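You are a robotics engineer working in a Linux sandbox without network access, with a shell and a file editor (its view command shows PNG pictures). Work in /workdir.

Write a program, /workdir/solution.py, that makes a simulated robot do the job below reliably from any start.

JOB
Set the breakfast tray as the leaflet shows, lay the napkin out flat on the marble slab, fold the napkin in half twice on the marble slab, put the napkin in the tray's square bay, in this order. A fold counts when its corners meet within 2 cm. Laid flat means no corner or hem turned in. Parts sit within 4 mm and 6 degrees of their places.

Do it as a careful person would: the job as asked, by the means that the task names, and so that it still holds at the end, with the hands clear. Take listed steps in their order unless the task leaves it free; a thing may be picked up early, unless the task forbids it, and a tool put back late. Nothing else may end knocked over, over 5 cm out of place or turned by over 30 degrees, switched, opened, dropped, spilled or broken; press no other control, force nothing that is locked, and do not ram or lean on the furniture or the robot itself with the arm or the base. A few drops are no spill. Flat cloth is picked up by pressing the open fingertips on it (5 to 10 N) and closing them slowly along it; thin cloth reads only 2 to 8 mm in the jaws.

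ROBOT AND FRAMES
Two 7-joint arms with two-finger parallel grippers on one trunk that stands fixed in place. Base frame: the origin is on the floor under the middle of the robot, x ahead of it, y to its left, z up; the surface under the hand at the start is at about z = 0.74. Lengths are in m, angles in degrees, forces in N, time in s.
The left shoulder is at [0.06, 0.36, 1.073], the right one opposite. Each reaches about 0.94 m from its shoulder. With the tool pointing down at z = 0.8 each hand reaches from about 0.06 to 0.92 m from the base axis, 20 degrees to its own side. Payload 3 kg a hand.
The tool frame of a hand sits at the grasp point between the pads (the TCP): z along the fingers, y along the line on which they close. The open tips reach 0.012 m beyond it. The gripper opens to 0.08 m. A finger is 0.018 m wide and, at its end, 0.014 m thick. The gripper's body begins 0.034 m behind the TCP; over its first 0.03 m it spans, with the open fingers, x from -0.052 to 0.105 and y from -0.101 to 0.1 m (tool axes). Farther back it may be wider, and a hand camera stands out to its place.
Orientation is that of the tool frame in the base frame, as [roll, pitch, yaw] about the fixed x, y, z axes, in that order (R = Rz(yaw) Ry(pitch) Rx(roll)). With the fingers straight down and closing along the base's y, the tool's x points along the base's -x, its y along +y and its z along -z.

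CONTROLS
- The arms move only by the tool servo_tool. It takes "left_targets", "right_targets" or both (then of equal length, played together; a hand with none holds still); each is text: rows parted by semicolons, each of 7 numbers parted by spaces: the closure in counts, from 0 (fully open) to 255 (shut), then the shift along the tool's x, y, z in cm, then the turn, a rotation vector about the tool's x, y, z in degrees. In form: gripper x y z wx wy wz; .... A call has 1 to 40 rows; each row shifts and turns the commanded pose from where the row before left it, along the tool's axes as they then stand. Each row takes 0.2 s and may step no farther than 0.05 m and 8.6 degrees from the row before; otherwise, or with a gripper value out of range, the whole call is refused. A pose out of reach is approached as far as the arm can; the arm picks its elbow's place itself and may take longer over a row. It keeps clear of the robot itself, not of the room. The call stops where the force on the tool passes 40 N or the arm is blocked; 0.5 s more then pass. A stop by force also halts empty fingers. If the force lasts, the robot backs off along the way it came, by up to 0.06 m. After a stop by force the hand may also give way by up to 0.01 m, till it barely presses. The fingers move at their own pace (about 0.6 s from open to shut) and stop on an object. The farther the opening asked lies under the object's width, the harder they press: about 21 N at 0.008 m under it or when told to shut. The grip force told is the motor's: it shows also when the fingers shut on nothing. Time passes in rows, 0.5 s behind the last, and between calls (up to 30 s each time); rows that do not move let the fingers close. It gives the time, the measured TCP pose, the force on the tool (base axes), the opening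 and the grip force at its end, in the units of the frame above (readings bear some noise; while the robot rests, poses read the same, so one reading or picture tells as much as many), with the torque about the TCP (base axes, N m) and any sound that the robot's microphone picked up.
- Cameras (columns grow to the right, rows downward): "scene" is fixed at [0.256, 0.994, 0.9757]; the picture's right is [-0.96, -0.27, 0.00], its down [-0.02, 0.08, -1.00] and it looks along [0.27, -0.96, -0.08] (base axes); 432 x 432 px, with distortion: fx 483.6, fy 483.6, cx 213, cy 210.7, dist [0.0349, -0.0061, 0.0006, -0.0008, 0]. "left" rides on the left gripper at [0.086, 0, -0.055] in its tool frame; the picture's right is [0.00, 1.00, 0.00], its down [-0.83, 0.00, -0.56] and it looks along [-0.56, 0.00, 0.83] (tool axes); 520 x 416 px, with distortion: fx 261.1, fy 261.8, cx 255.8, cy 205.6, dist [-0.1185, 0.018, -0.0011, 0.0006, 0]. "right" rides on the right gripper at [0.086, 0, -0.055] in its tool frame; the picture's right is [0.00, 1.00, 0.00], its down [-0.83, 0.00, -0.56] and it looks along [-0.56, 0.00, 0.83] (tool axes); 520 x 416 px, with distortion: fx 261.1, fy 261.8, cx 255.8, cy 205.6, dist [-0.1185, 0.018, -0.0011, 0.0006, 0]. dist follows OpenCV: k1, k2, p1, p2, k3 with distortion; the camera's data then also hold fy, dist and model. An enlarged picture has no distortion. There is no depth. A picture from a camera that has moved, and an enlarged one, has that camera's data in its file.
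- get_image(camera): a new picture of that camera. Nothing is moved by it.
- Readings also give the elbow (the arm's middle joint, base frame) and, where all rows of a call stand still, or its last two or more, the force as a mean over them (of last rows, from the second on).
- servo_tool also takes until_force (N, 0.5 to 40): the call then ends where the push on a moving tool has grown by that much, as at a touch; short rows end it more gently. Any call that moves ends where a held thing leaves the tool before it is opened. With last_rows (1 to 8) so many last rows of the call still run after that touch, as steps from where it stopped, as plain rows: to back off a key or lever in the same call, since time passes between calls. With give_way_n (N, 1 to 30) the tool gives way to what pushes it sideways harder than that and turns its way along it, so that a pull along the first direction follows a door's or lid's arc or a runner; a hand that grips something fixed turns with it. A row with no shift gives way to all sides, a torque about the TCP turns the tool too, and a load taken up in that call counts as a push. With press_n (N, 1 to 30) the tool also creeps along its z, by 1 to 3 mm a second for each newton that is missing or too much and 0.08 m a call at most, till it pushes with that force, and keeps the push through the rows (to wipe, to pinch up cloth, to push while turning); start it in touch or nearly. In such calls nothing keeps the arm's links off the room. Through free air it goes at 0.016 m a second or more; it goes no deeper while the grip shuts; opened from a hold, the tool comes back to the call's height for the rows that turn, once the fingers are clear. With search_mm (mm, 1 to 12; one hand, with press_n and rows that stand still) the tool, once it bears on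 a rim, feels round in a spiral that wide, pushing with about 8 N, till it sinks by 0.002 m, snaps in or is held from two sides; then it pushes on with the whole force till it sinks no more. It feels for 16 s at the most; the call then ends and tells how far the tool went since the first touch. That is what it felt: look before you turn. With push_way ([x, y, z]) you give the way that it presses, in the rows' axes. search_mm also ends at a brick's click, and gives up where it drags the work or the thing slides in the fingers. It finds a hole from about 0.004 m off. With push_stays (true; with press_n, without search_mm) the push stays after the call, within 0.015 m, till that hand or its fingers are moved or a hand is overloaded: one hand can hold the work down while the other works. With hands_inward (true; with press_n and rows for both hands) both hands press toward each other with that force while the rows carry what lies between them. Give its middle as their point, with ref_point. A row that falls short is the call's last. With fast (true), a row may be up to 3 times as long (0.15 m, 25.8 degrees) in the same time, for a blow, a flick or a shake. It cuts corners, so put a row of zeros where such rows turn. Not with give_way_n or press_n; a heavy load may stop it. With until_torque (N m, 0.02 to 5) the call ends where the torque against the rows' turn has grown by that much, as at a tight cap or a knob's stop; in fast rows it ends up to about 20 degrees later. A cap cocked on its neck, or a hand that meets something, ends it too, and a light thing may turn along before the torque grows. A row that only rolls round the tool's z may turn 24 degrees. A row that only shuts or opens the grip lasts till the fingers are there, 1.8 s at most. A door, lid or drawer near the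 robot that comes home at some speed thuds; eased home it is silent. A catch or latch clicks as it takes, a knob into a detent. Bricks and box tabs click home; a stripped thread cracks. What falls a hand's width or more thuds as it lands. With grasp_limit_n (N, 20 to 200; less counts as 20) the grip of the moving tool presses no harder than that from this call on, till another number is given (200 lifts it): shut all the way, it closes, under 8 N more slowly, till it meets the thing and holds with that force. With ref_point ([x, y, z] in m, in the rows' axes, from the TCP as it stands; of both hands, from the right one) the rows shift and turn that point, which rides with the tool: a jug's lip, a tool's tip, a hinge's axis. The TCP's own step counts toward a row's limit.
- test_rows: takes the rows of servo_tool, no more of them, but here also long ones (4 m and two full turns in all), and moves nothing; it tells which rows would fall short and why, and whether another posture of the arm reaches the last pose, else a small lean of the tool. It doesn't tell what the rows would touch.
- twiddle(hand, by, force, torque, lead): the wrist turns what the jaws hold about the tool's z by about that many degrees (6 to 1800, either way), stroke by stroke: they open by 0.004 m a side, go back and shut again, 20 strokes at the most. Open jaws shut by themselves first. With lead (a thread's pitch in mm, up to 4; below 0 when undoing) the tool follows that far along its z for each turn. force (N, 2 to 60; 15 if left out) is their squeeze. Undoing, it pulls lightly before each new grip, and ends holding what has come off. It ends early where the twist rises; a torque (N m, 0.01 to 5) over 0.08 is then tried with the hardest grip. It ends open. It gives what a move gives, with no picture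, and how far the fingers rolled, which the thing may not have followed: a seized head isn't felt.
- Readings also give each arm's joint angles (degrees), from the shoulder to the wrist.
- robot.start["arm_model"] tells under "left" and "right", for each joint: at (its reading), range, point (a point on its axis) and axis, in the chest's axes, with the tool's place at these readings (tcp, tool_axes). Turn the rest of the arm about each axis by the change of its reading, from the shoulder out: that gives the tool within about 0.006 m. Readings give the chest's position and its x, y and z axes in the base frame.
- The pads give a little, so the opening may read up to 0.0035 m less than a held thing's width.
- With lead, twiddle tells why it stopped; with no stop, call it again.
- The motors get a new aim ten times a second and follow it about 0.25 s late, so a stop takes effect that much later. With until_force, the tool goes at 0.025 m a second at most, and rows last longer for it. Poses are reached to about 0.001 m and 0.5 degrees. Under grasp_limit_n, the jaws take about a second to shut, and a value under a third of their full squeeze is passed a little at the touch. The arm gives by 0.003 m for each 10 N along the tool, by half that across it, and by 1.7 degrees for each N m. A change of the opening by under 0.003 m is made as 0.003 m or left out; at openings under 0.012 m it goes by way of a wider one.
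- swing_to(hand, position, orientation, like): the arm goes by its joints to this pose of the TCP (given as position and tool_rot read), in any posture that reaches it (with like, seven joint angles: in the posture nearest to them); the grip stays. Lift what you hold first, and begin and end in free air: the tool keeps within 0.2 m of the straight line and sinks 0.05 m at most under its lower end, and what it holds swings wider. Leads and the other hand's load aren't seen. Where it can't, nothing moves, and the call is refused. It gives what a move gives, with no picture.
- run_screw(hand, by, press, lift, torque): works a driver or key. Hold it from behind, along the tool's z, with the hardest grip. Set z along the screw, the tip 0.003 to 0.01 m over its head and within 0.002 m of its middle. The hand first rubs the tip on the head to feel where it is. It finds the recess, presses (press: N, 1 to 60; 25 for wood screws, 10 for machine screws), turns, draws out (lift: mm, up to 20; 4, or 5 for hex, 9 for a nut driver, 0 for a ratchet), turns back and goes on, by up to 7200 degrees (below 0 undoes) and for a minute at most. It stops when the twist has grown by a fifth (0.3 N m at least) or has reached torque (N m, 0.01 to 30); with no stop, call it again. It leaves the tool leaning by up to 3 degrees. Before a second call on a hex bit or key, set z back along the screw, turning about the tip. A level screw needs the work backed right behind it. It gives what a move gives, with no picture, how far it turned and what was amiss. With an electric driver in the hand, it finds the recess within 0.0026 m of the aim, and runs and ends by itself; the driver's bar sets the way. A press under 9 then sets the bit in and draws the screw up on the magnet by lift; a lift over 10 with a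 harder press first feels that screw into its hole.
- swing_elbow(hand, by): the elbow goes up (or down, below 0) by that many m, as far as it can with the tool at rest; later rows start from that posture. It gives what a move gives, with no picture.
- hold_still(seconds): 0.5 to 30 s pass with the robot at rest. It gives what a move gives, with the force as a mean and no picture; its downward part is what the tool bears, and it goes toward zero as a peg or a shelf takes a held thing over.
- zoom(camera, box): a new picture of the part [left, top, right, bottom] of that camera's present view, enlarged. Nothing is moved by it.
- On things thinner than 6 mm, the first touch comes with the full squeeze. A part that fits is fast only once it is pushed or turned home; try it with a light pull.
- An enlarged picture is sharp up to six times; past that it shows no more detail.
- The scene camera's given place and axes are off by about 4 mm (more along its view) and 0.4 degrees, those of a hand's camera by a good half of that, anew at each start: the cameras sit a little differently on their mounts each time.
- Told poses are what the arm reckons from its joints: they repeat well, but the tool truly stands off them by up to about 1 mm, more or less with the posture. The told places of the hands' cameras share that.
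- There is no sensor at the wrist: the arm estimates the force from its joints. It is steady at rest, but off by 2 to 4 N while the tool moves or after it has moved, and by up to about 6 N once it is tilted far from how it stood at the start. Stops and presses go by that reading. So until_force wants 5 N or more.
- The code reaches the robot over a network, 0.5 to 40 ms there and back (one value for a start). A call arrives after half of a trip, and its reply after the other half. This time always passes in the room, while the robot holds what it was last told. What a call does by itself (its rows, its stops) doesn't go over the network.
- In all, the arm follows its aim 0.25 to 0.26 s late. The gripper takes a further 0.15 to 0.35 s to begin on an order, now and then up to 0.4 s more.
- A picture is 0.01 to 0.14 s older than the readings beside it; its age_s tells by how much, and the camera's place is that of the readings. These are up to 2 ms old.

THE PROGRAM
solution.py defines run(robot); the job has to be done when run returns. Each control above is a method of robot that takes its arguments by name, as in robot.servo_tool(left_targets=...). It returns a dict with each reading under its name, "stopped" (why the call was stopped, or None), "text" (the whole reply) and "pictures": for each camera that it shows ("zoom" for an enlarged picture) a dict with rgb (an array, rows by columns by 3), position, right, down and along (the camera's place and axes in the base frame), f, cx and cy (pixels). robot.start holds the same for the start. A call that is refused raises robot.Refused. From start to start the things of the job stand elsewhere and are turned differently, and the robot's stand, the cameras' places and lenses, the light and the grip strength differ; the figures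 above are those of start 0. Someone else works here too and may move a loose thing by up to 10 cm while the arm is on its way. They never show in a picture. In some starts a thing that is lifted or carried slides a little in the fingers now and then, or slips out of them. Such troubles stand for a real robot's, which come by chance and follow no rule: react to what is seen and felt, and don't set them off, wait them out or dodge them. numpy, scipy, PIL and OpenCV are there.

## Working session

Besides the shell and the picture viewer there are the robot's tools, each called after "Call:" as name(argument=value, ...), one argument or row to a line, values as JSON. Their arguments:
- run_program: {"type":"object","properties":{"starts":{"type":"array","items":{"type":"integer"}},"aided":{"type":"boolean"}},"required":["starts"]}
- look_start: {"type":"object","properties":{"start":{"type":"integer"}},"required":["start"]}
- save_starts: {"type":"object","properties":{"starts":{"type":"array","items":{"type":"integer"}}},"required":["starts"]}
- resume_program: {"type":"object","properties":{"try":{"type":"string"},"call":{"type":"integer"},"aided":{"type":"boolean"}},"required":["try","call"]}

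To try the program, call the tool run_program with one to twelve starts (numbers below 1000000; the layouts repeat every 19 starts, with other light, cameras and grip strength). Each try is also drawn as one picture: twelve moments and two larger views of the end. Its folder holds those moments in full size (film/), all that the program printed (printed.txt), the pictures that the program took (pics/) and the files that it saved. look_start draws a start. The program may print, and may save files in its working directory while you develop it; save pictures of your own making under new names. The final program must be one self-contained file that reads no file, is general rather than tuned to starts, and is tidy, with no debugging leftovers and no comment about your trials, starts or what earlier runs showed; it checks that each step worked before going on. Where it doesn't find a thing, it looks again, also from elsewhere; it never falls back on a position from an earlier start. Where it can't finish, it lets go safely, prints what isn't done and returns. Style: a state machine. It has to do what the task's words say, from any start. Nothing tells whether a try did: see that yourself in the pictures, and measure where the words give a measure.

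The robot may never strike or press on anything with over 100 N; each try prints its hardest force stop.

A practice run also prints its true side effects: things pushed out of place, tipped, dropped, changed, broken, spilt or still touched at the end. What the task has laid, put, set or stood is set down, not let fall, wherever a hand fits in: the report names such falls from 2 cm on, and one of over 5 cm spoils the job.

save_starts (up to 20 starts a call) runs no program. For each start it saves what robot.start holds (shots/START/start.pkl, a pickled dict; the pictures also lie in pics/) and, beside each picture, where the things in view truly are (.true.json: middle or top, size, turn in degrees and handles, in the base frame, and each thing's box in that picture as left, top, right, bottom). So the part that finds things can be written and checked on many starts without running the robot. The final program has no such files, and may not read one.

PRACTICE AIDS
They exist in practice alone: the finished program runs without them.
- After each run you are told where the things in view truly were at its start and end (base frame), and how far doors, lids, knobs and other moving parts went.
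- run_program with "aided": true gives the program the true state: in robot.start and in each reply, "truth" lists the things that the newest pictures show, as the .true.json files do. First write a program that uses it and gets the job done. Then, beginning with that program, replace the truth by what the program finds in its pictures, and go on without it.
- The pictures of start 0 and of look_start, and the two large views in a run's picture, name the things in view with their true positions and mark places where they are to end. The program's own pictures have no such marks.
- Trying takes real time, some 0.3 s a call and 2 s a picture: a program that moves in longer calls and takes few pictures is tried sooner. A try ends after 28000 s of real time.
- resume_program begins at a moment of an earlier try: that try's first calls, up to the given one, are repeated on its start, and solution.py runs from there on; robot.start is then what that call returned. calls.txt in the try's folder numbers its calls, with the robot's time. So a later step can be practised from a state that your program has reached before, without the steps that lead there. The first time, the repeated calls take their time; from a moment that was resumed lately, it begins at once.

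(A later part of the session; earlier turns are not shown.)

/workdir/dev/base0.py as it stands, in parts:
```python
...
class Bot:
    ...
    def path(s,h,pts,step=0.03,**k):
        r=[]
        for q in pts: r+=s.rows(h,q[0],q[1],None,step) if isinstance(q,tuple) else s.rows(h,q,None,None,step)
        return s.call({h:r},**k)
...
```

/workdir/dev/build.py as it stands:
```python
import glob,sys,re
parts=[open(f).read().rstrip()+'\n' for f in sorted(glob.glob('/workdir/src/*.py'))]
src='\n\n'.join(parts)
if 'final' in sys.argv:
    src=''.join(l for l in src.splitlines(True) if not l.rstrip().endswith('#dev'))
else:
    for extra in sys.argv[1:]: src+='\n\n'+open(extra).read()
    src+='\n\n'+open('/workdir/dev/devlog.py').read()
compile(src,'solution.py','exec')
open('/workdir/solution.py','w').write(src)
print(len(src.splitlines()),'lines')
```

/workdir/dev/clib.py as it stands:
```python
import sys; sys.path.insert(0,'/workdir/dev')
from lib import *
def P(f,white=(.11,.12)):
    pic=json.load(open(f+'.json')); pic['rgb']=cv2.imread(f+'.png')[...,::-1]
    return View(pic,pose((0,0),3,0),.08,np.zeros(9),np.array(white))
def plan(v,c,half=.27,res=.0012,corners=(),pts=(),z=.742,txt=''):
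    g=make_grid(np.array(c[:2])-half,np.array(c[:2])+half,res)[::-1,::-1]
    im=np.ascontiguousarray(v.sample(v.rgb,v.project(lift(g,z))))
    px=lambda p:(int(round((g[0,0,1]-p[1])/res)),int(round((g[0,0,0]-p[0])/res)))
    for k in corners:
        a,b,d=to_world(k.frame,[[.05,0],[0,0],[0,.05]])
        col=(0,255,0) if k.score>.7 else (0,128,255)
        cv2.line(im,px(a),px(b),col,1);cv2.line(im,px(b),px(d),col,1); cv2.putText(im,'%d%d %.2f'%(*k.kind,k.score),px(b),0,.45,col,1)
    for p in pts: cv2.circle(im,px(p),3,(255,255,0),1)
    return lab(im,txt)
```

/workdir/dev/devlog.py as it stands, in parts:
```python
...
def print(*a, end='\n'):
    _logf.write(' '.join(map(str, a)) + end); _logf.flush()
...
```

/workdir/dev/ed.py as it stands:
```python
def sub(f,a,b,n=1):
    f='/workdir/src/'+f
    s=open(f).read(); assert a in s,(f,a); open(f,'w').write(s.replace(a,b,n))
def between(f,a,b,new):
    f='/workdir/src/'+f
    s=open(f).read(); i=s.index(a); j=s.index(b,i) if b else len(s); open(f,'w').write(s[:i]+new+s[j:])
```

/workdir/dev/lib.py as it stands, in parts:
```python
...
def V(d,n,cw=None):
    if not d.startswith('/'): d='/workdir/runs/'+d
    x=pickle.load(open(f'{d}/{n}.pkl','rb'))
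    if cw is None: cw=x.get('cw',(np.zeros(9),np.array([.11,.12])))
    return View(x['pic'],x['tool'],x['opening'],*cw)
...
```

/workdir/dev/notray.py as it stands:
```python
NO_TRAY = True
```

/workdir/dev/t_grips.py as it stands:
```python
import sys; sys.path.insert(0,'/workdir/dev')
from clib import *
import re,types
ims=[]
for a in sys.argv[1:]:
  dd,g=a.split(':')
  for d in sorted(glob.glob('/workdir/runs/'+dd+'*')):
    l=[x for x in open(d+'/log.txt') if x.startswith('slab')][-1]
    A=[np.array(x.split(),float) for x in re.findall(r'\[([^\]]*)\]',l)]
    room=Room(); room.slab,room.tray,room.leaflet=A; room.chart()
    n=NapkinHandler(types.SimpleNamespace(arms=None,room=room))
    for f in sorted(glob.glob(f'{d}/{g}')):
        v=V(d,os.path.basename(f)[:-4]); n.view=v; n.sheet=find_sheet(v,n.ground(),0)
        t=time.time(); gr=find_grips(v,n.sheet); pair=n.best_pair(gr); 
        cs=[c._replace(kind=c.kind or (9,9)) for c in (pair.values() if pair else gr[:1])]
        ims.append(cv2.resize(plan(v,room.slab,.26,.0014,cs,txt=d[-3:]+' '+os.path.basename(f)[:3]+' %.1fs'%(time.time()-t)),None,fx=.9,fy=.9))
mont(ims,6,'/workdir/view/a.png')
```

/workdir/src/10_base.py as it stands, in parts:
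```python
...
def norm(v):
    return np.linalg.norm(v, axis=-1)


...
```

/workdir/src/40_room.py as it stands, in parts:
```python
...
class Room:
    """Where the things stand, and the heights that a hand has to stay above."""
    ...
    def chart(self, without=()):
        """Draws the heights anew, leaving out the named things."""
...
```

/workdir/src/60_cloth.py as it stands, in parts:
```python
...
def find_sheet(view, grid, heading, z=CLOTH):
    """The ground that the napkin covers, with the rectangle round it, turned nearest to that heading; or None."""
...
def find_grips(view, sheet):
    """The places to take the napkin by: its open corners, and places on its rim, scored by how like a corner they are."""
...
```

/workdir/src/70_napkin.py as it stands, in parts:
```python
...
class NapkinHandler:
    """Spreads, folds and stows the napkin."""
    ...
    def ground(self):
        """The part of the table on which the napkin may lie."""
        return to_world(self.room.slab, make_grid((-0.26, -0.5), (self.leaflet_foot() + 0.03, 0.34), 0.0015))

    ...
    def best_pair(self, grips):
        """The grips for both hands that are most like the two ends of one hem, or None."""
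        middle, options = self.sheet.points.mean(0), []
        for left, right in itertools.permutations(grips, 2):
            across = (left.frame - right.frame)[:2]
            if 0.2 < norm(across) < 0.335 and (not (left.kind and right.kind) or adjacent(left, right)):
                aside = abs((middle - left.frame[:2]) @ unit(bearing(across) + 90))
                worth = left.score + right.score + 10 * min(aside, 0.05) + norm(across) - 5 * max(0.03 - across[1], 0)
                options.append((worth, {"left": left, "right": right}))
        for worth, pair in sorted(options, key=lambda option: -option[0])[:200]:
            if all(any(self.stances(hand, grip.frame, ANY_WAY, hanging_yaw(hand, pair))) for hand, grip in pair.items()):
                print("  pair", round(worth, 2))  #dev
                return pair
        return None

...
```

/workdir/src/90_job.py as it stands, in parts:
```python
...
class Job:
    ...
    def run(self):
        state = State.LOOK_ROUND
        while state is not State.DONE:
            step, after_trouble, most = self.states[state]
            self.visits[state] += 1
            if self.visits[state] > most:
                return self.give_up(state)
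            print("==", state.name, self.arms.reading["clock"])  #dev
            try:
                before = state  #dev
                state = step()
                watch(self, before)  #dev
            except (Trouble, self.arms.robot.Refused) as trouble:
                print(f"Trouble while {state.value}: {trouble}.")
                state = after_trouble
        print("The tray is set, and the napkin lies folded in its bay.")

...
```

View /workdir/view/a.png

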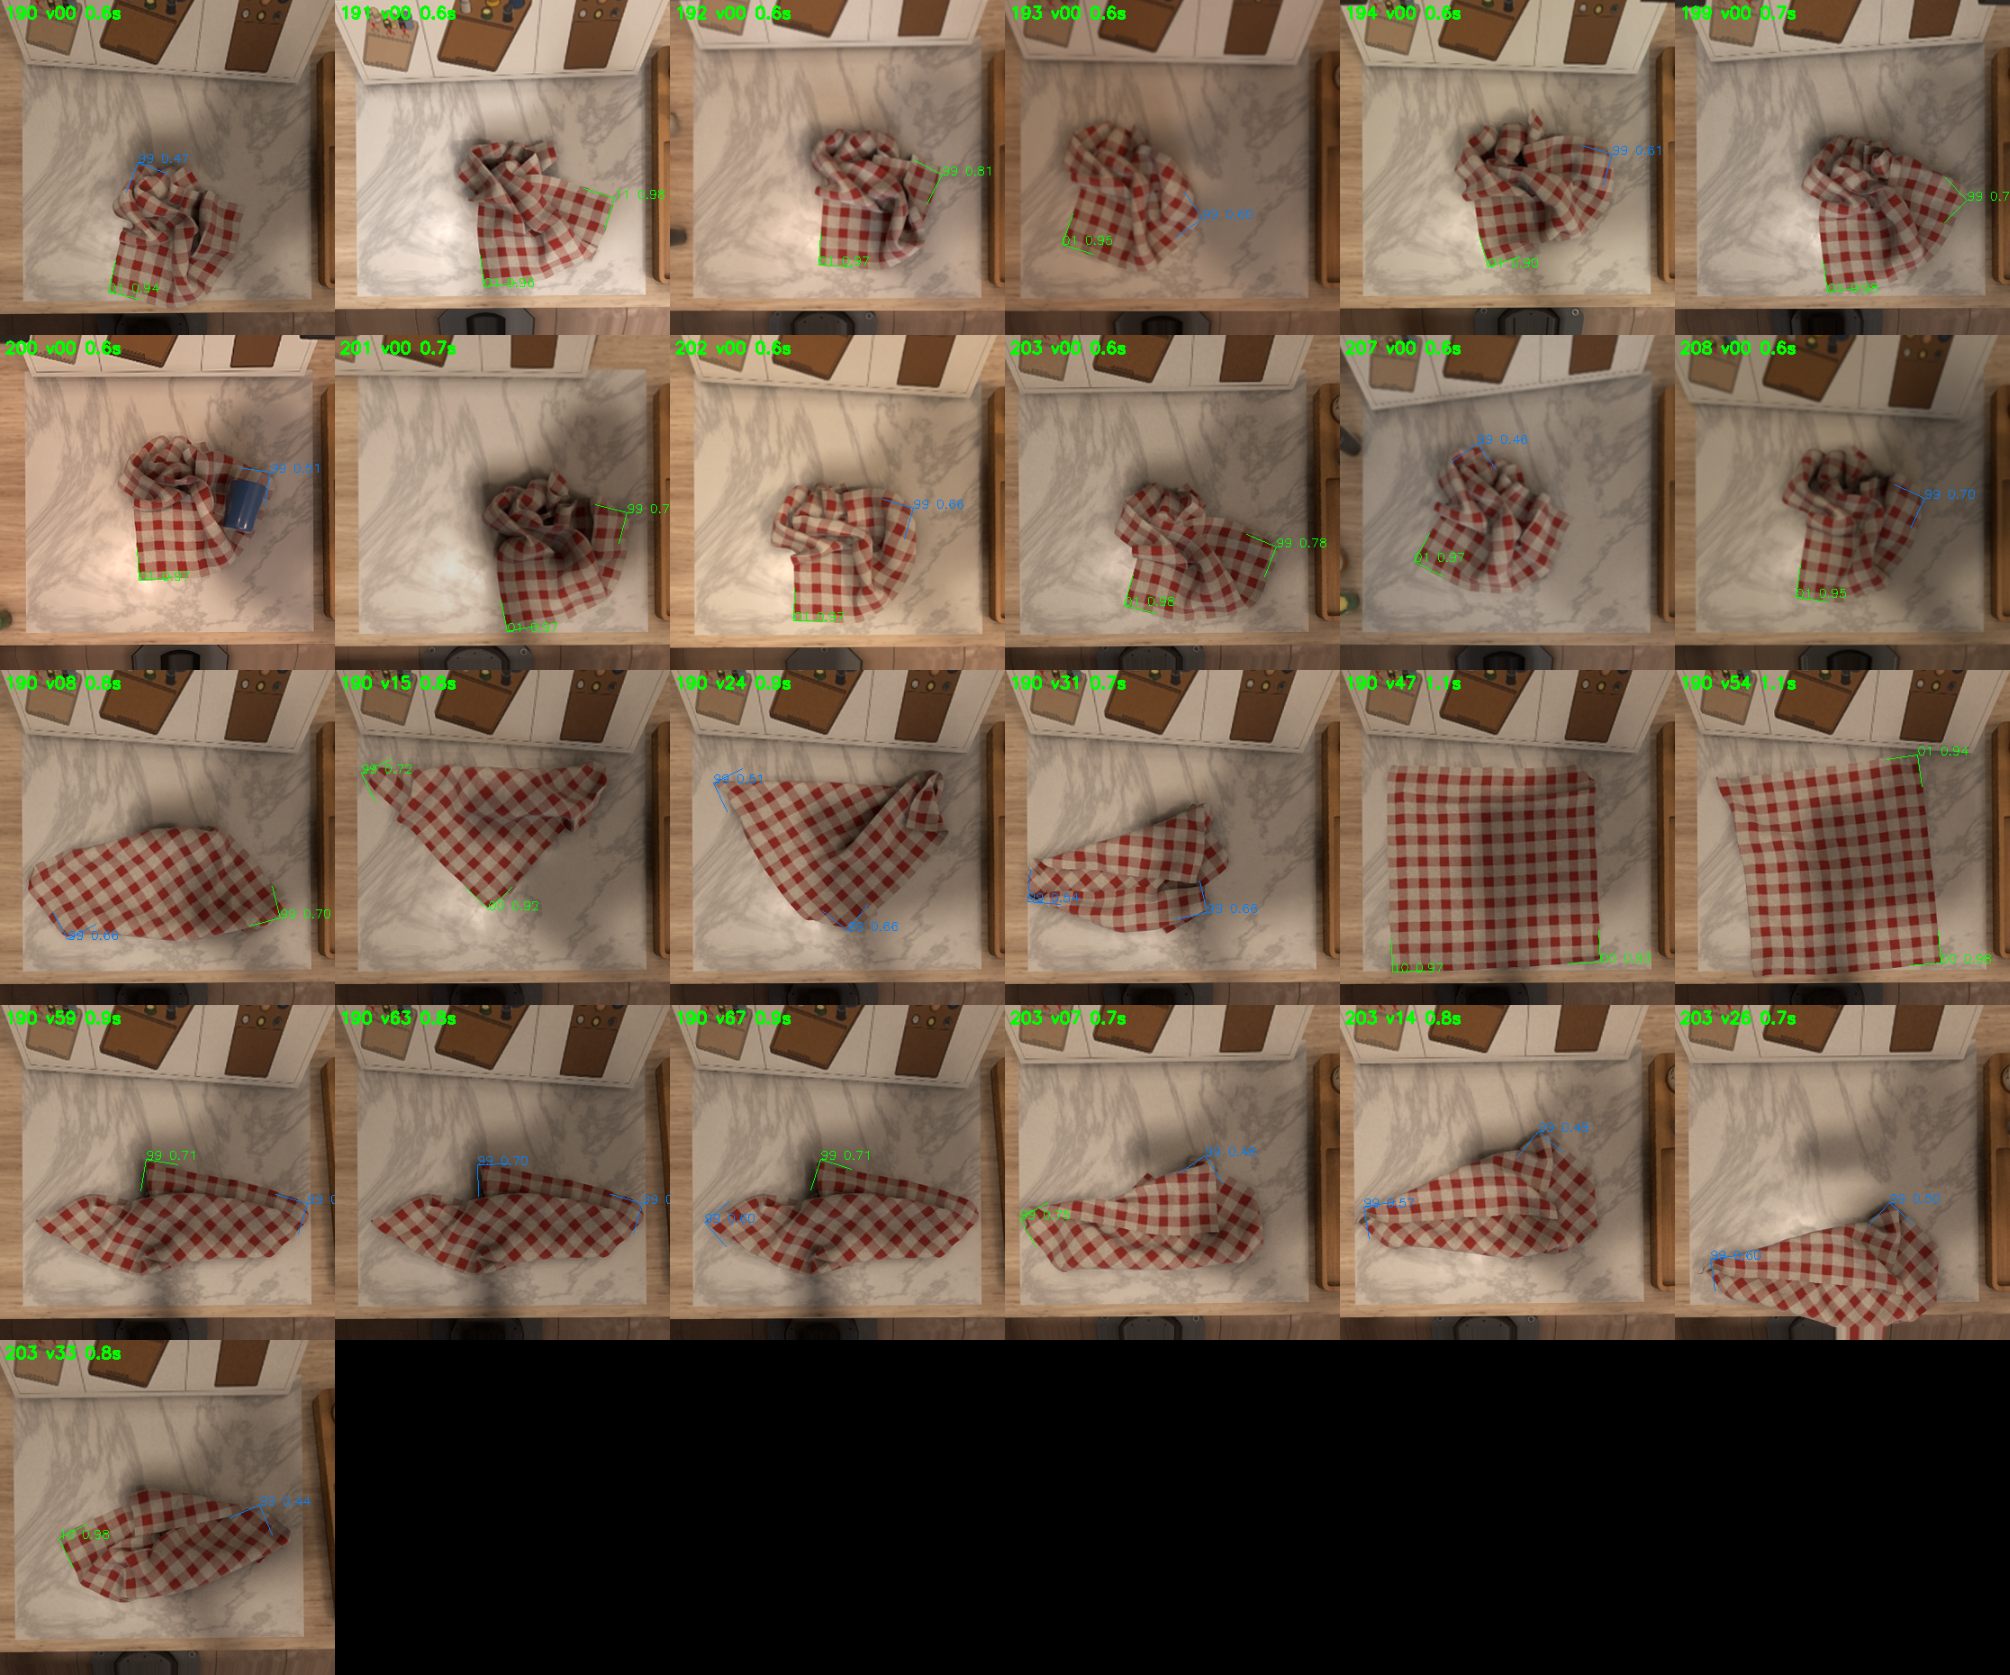

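```bash
cd /workdir && python3 - <<'E'
import sys; sys.path.insert(0,'/workdir/dev')
from ed import *
sub('70_napkin.py','''                worth = left.score + right.score + 10 * min(aside, 0.05) + norm(across) - 5 * max(0.03 - across[1], 0)''','''                worth = left.score + right.score + 10 * min(aside, 0.05) + across[1] - 5 * max(0.03 - across[1], 0)''')
E
cat >> dev/t_grips.py <<'E'
E
python3 - <<'E'
import sys; sys.path.insert(0,'/workdir/dev')
from clib import *
import re,types
for s in (190,207,193):
    d=f'/workdir/runs/042_start{s}'
    l=[x for x in open(d+'/log.txt') if x.startswith('slab')][-1]
    A=[np.array(x.split(),float) for x in re.findall(r'\[([^\]]*)\]',l)]
    room=Room(); room.slab,room.tray,room.leaflet=A; room.chart()
    n=NapkinHandler(types.SimpleNamespace(arms=None,room=room))
    v=V(d,'v00_survey'); n.view=v; n.sheet=find_sheet(v,n.ground(),0)
    gr=find_grips(v,n.sheet)
    print([(np.round(g.frame,3).tolist(),round(float(g.score),2)) for g in gr[:8]]); print(n.best_pair(gr))
E
```

```text
[([0.303, 0.031, 256.92], 0.94), ([0.439, -0.173, 81.426], 0.63), ([0.429, -0.178, 69.601], 0.62), ([0.419, -0.181, 58.177], 0.61), ([0.444, -0.166, 90.418], 0.6), ([0.241, -0.043, -64.665], 0.5), ([0.246, -0.084, -9.024], 0.5), ([0.252, -0.02, -91.799], 0.5)]
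  pair 1.97
{'left': Corner(frame=array([  0.3029,   0.0312, 256.92  ]), kind=(0, 1), score=np.float32(0.93810785)), 'right': Corner(frame=array([  0.5042,  -0.0911, 115.5776]), kind=None, score=np.float64(0.48018707482993195))}
[([0.501, 0.134, 241.344], 0.97), ([0.579, -0.102, 76.36], 0.57), ([0.559, -0.109, 52.767], 0.57), ([0.569, -0.105, 64.637], 0.56), ([0.549, -0.106, 42.06], 0.49), ([0.654, -0.031, 96.412], 0.47), ([0.684, 0.037, 125.829], 0.46), ([0.647, -0.036, 91.563], 0.44)]
  pair 2.03
{'left': Corner(frame=array([  0.5008,   0.1343, 241.344 ]), kind=(0, 1), score=np.float32(0.9700798)), 'right': Corner(frame=array([ 0.5594, -0.1086, 52.7667]), kind=None, score=np.float64(0.5650225558801036))}
[([0.476, 0.15, 250.86], 0.95), ([0.516, -0.068, 35.328], 0.6), ([0.526, -0.067, 43.263], 0.54), ([0.536, -0.064, 50.146], 0.47), ([0.508, -0.059, 25.353], 0.45), ([0.583, -0.046, 77.189], 0.43), ([0.573, -0.051, 72.329], 0.41), ([0.43, 0.02, -29.316], 0.41)]
  pair 2.26
{'left': Corner(frame=array([  0.4764,   0.1501, 250.86  ]), kind=(0, 1), score=np.float32(0.9488521)), 'right': Corner(frame=array([ 0.5164, -0.068 , 35.3282]), kind=None, score=np.float64(0.5957567222111111))}
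```

```bash
cd /workdir && python3 - <<'E'
import sys; sys.path.insert(0,'/workdir/dev')
from ed import *
sub('70_napkin.py','''                worth = left.score + right.score + 10 * min(aside, 0.05) + across[1] - 5 * max(0.03 - across[1], 0)''','''                through_middle = max(norm(across) - 0.25, 0) * max(0.05 - aside, 0)
                worth = left.score + right.score + across[1] - 5 * max(0.03 - across[1], 0) - 300 * through_middle''')
E
python3 dev/t_grips.py '042_start190:v[0-6][0-9]_survey*' '042_start203:v[0-3][0-9]_survey*' '042_start207:v[01][0-9]_survey*' >/dev/null; python3 dev/lint.py; python3 dev/build.py dev/notray.py
```

```text
undefined {'VARIANTS'}
unused {'_N', 'top_corner', '__init__'}
attrs set()
2147 lines
```

View /workdir/view/a.png

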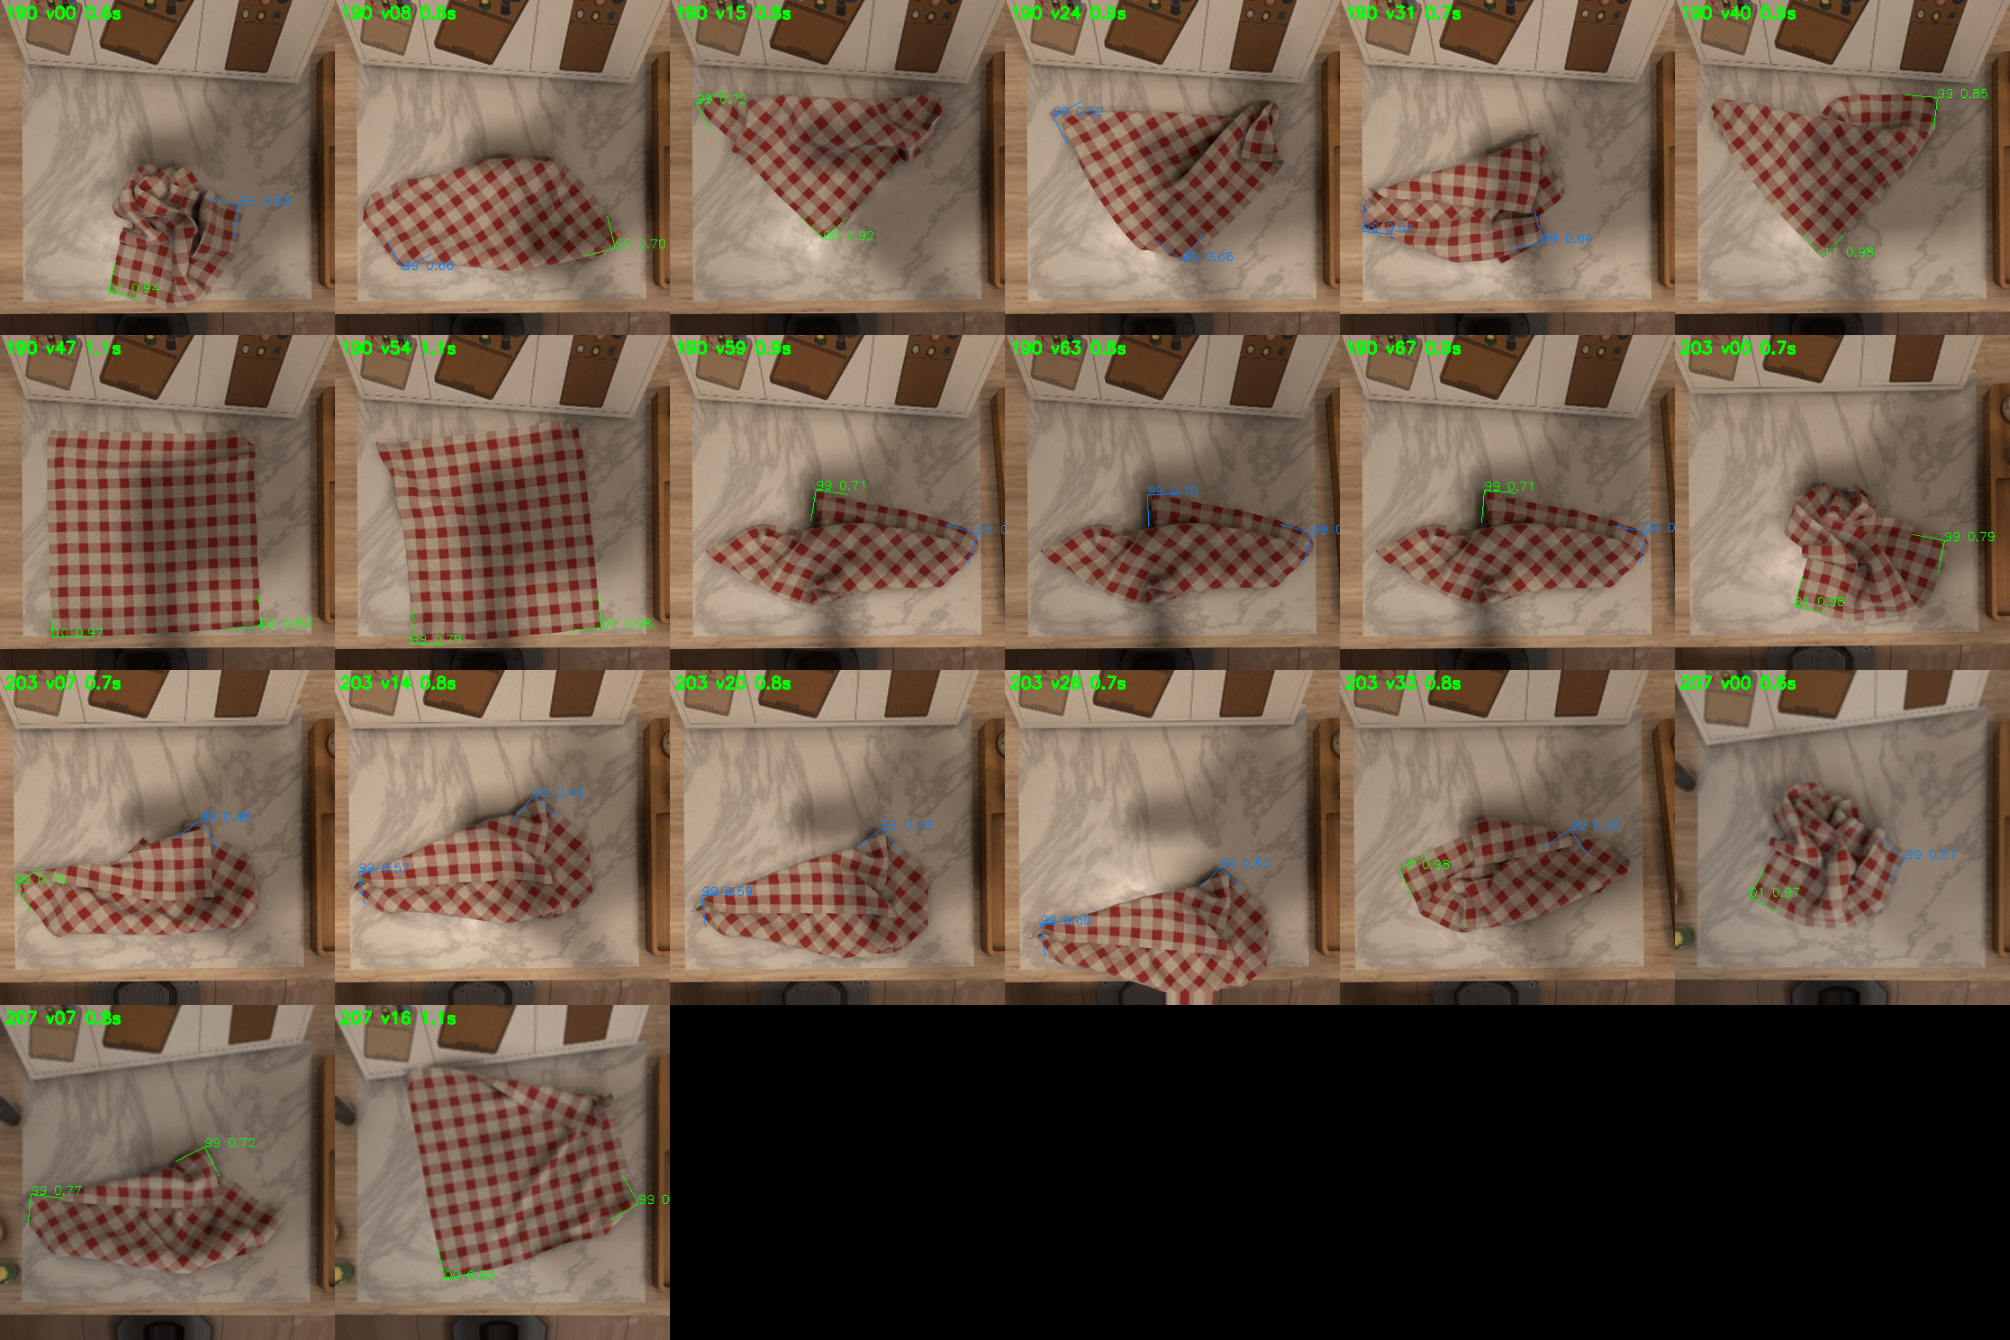

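```bash
cd /workdir && python3 - <<'E'
import sys; sys.path.insert(0,'/workdir/dev')
from ed import *
sub('90_job.py','''            if self.visits[state] > most:
''','''            if NO_TRAY and self.arms.reading["clock"] > 720: return print("Gave up: time")  #dev
            if self.visits[state] > most:
''')
E
python3 dev/build.py dev/notray.py
```

```text
2148 lines
```

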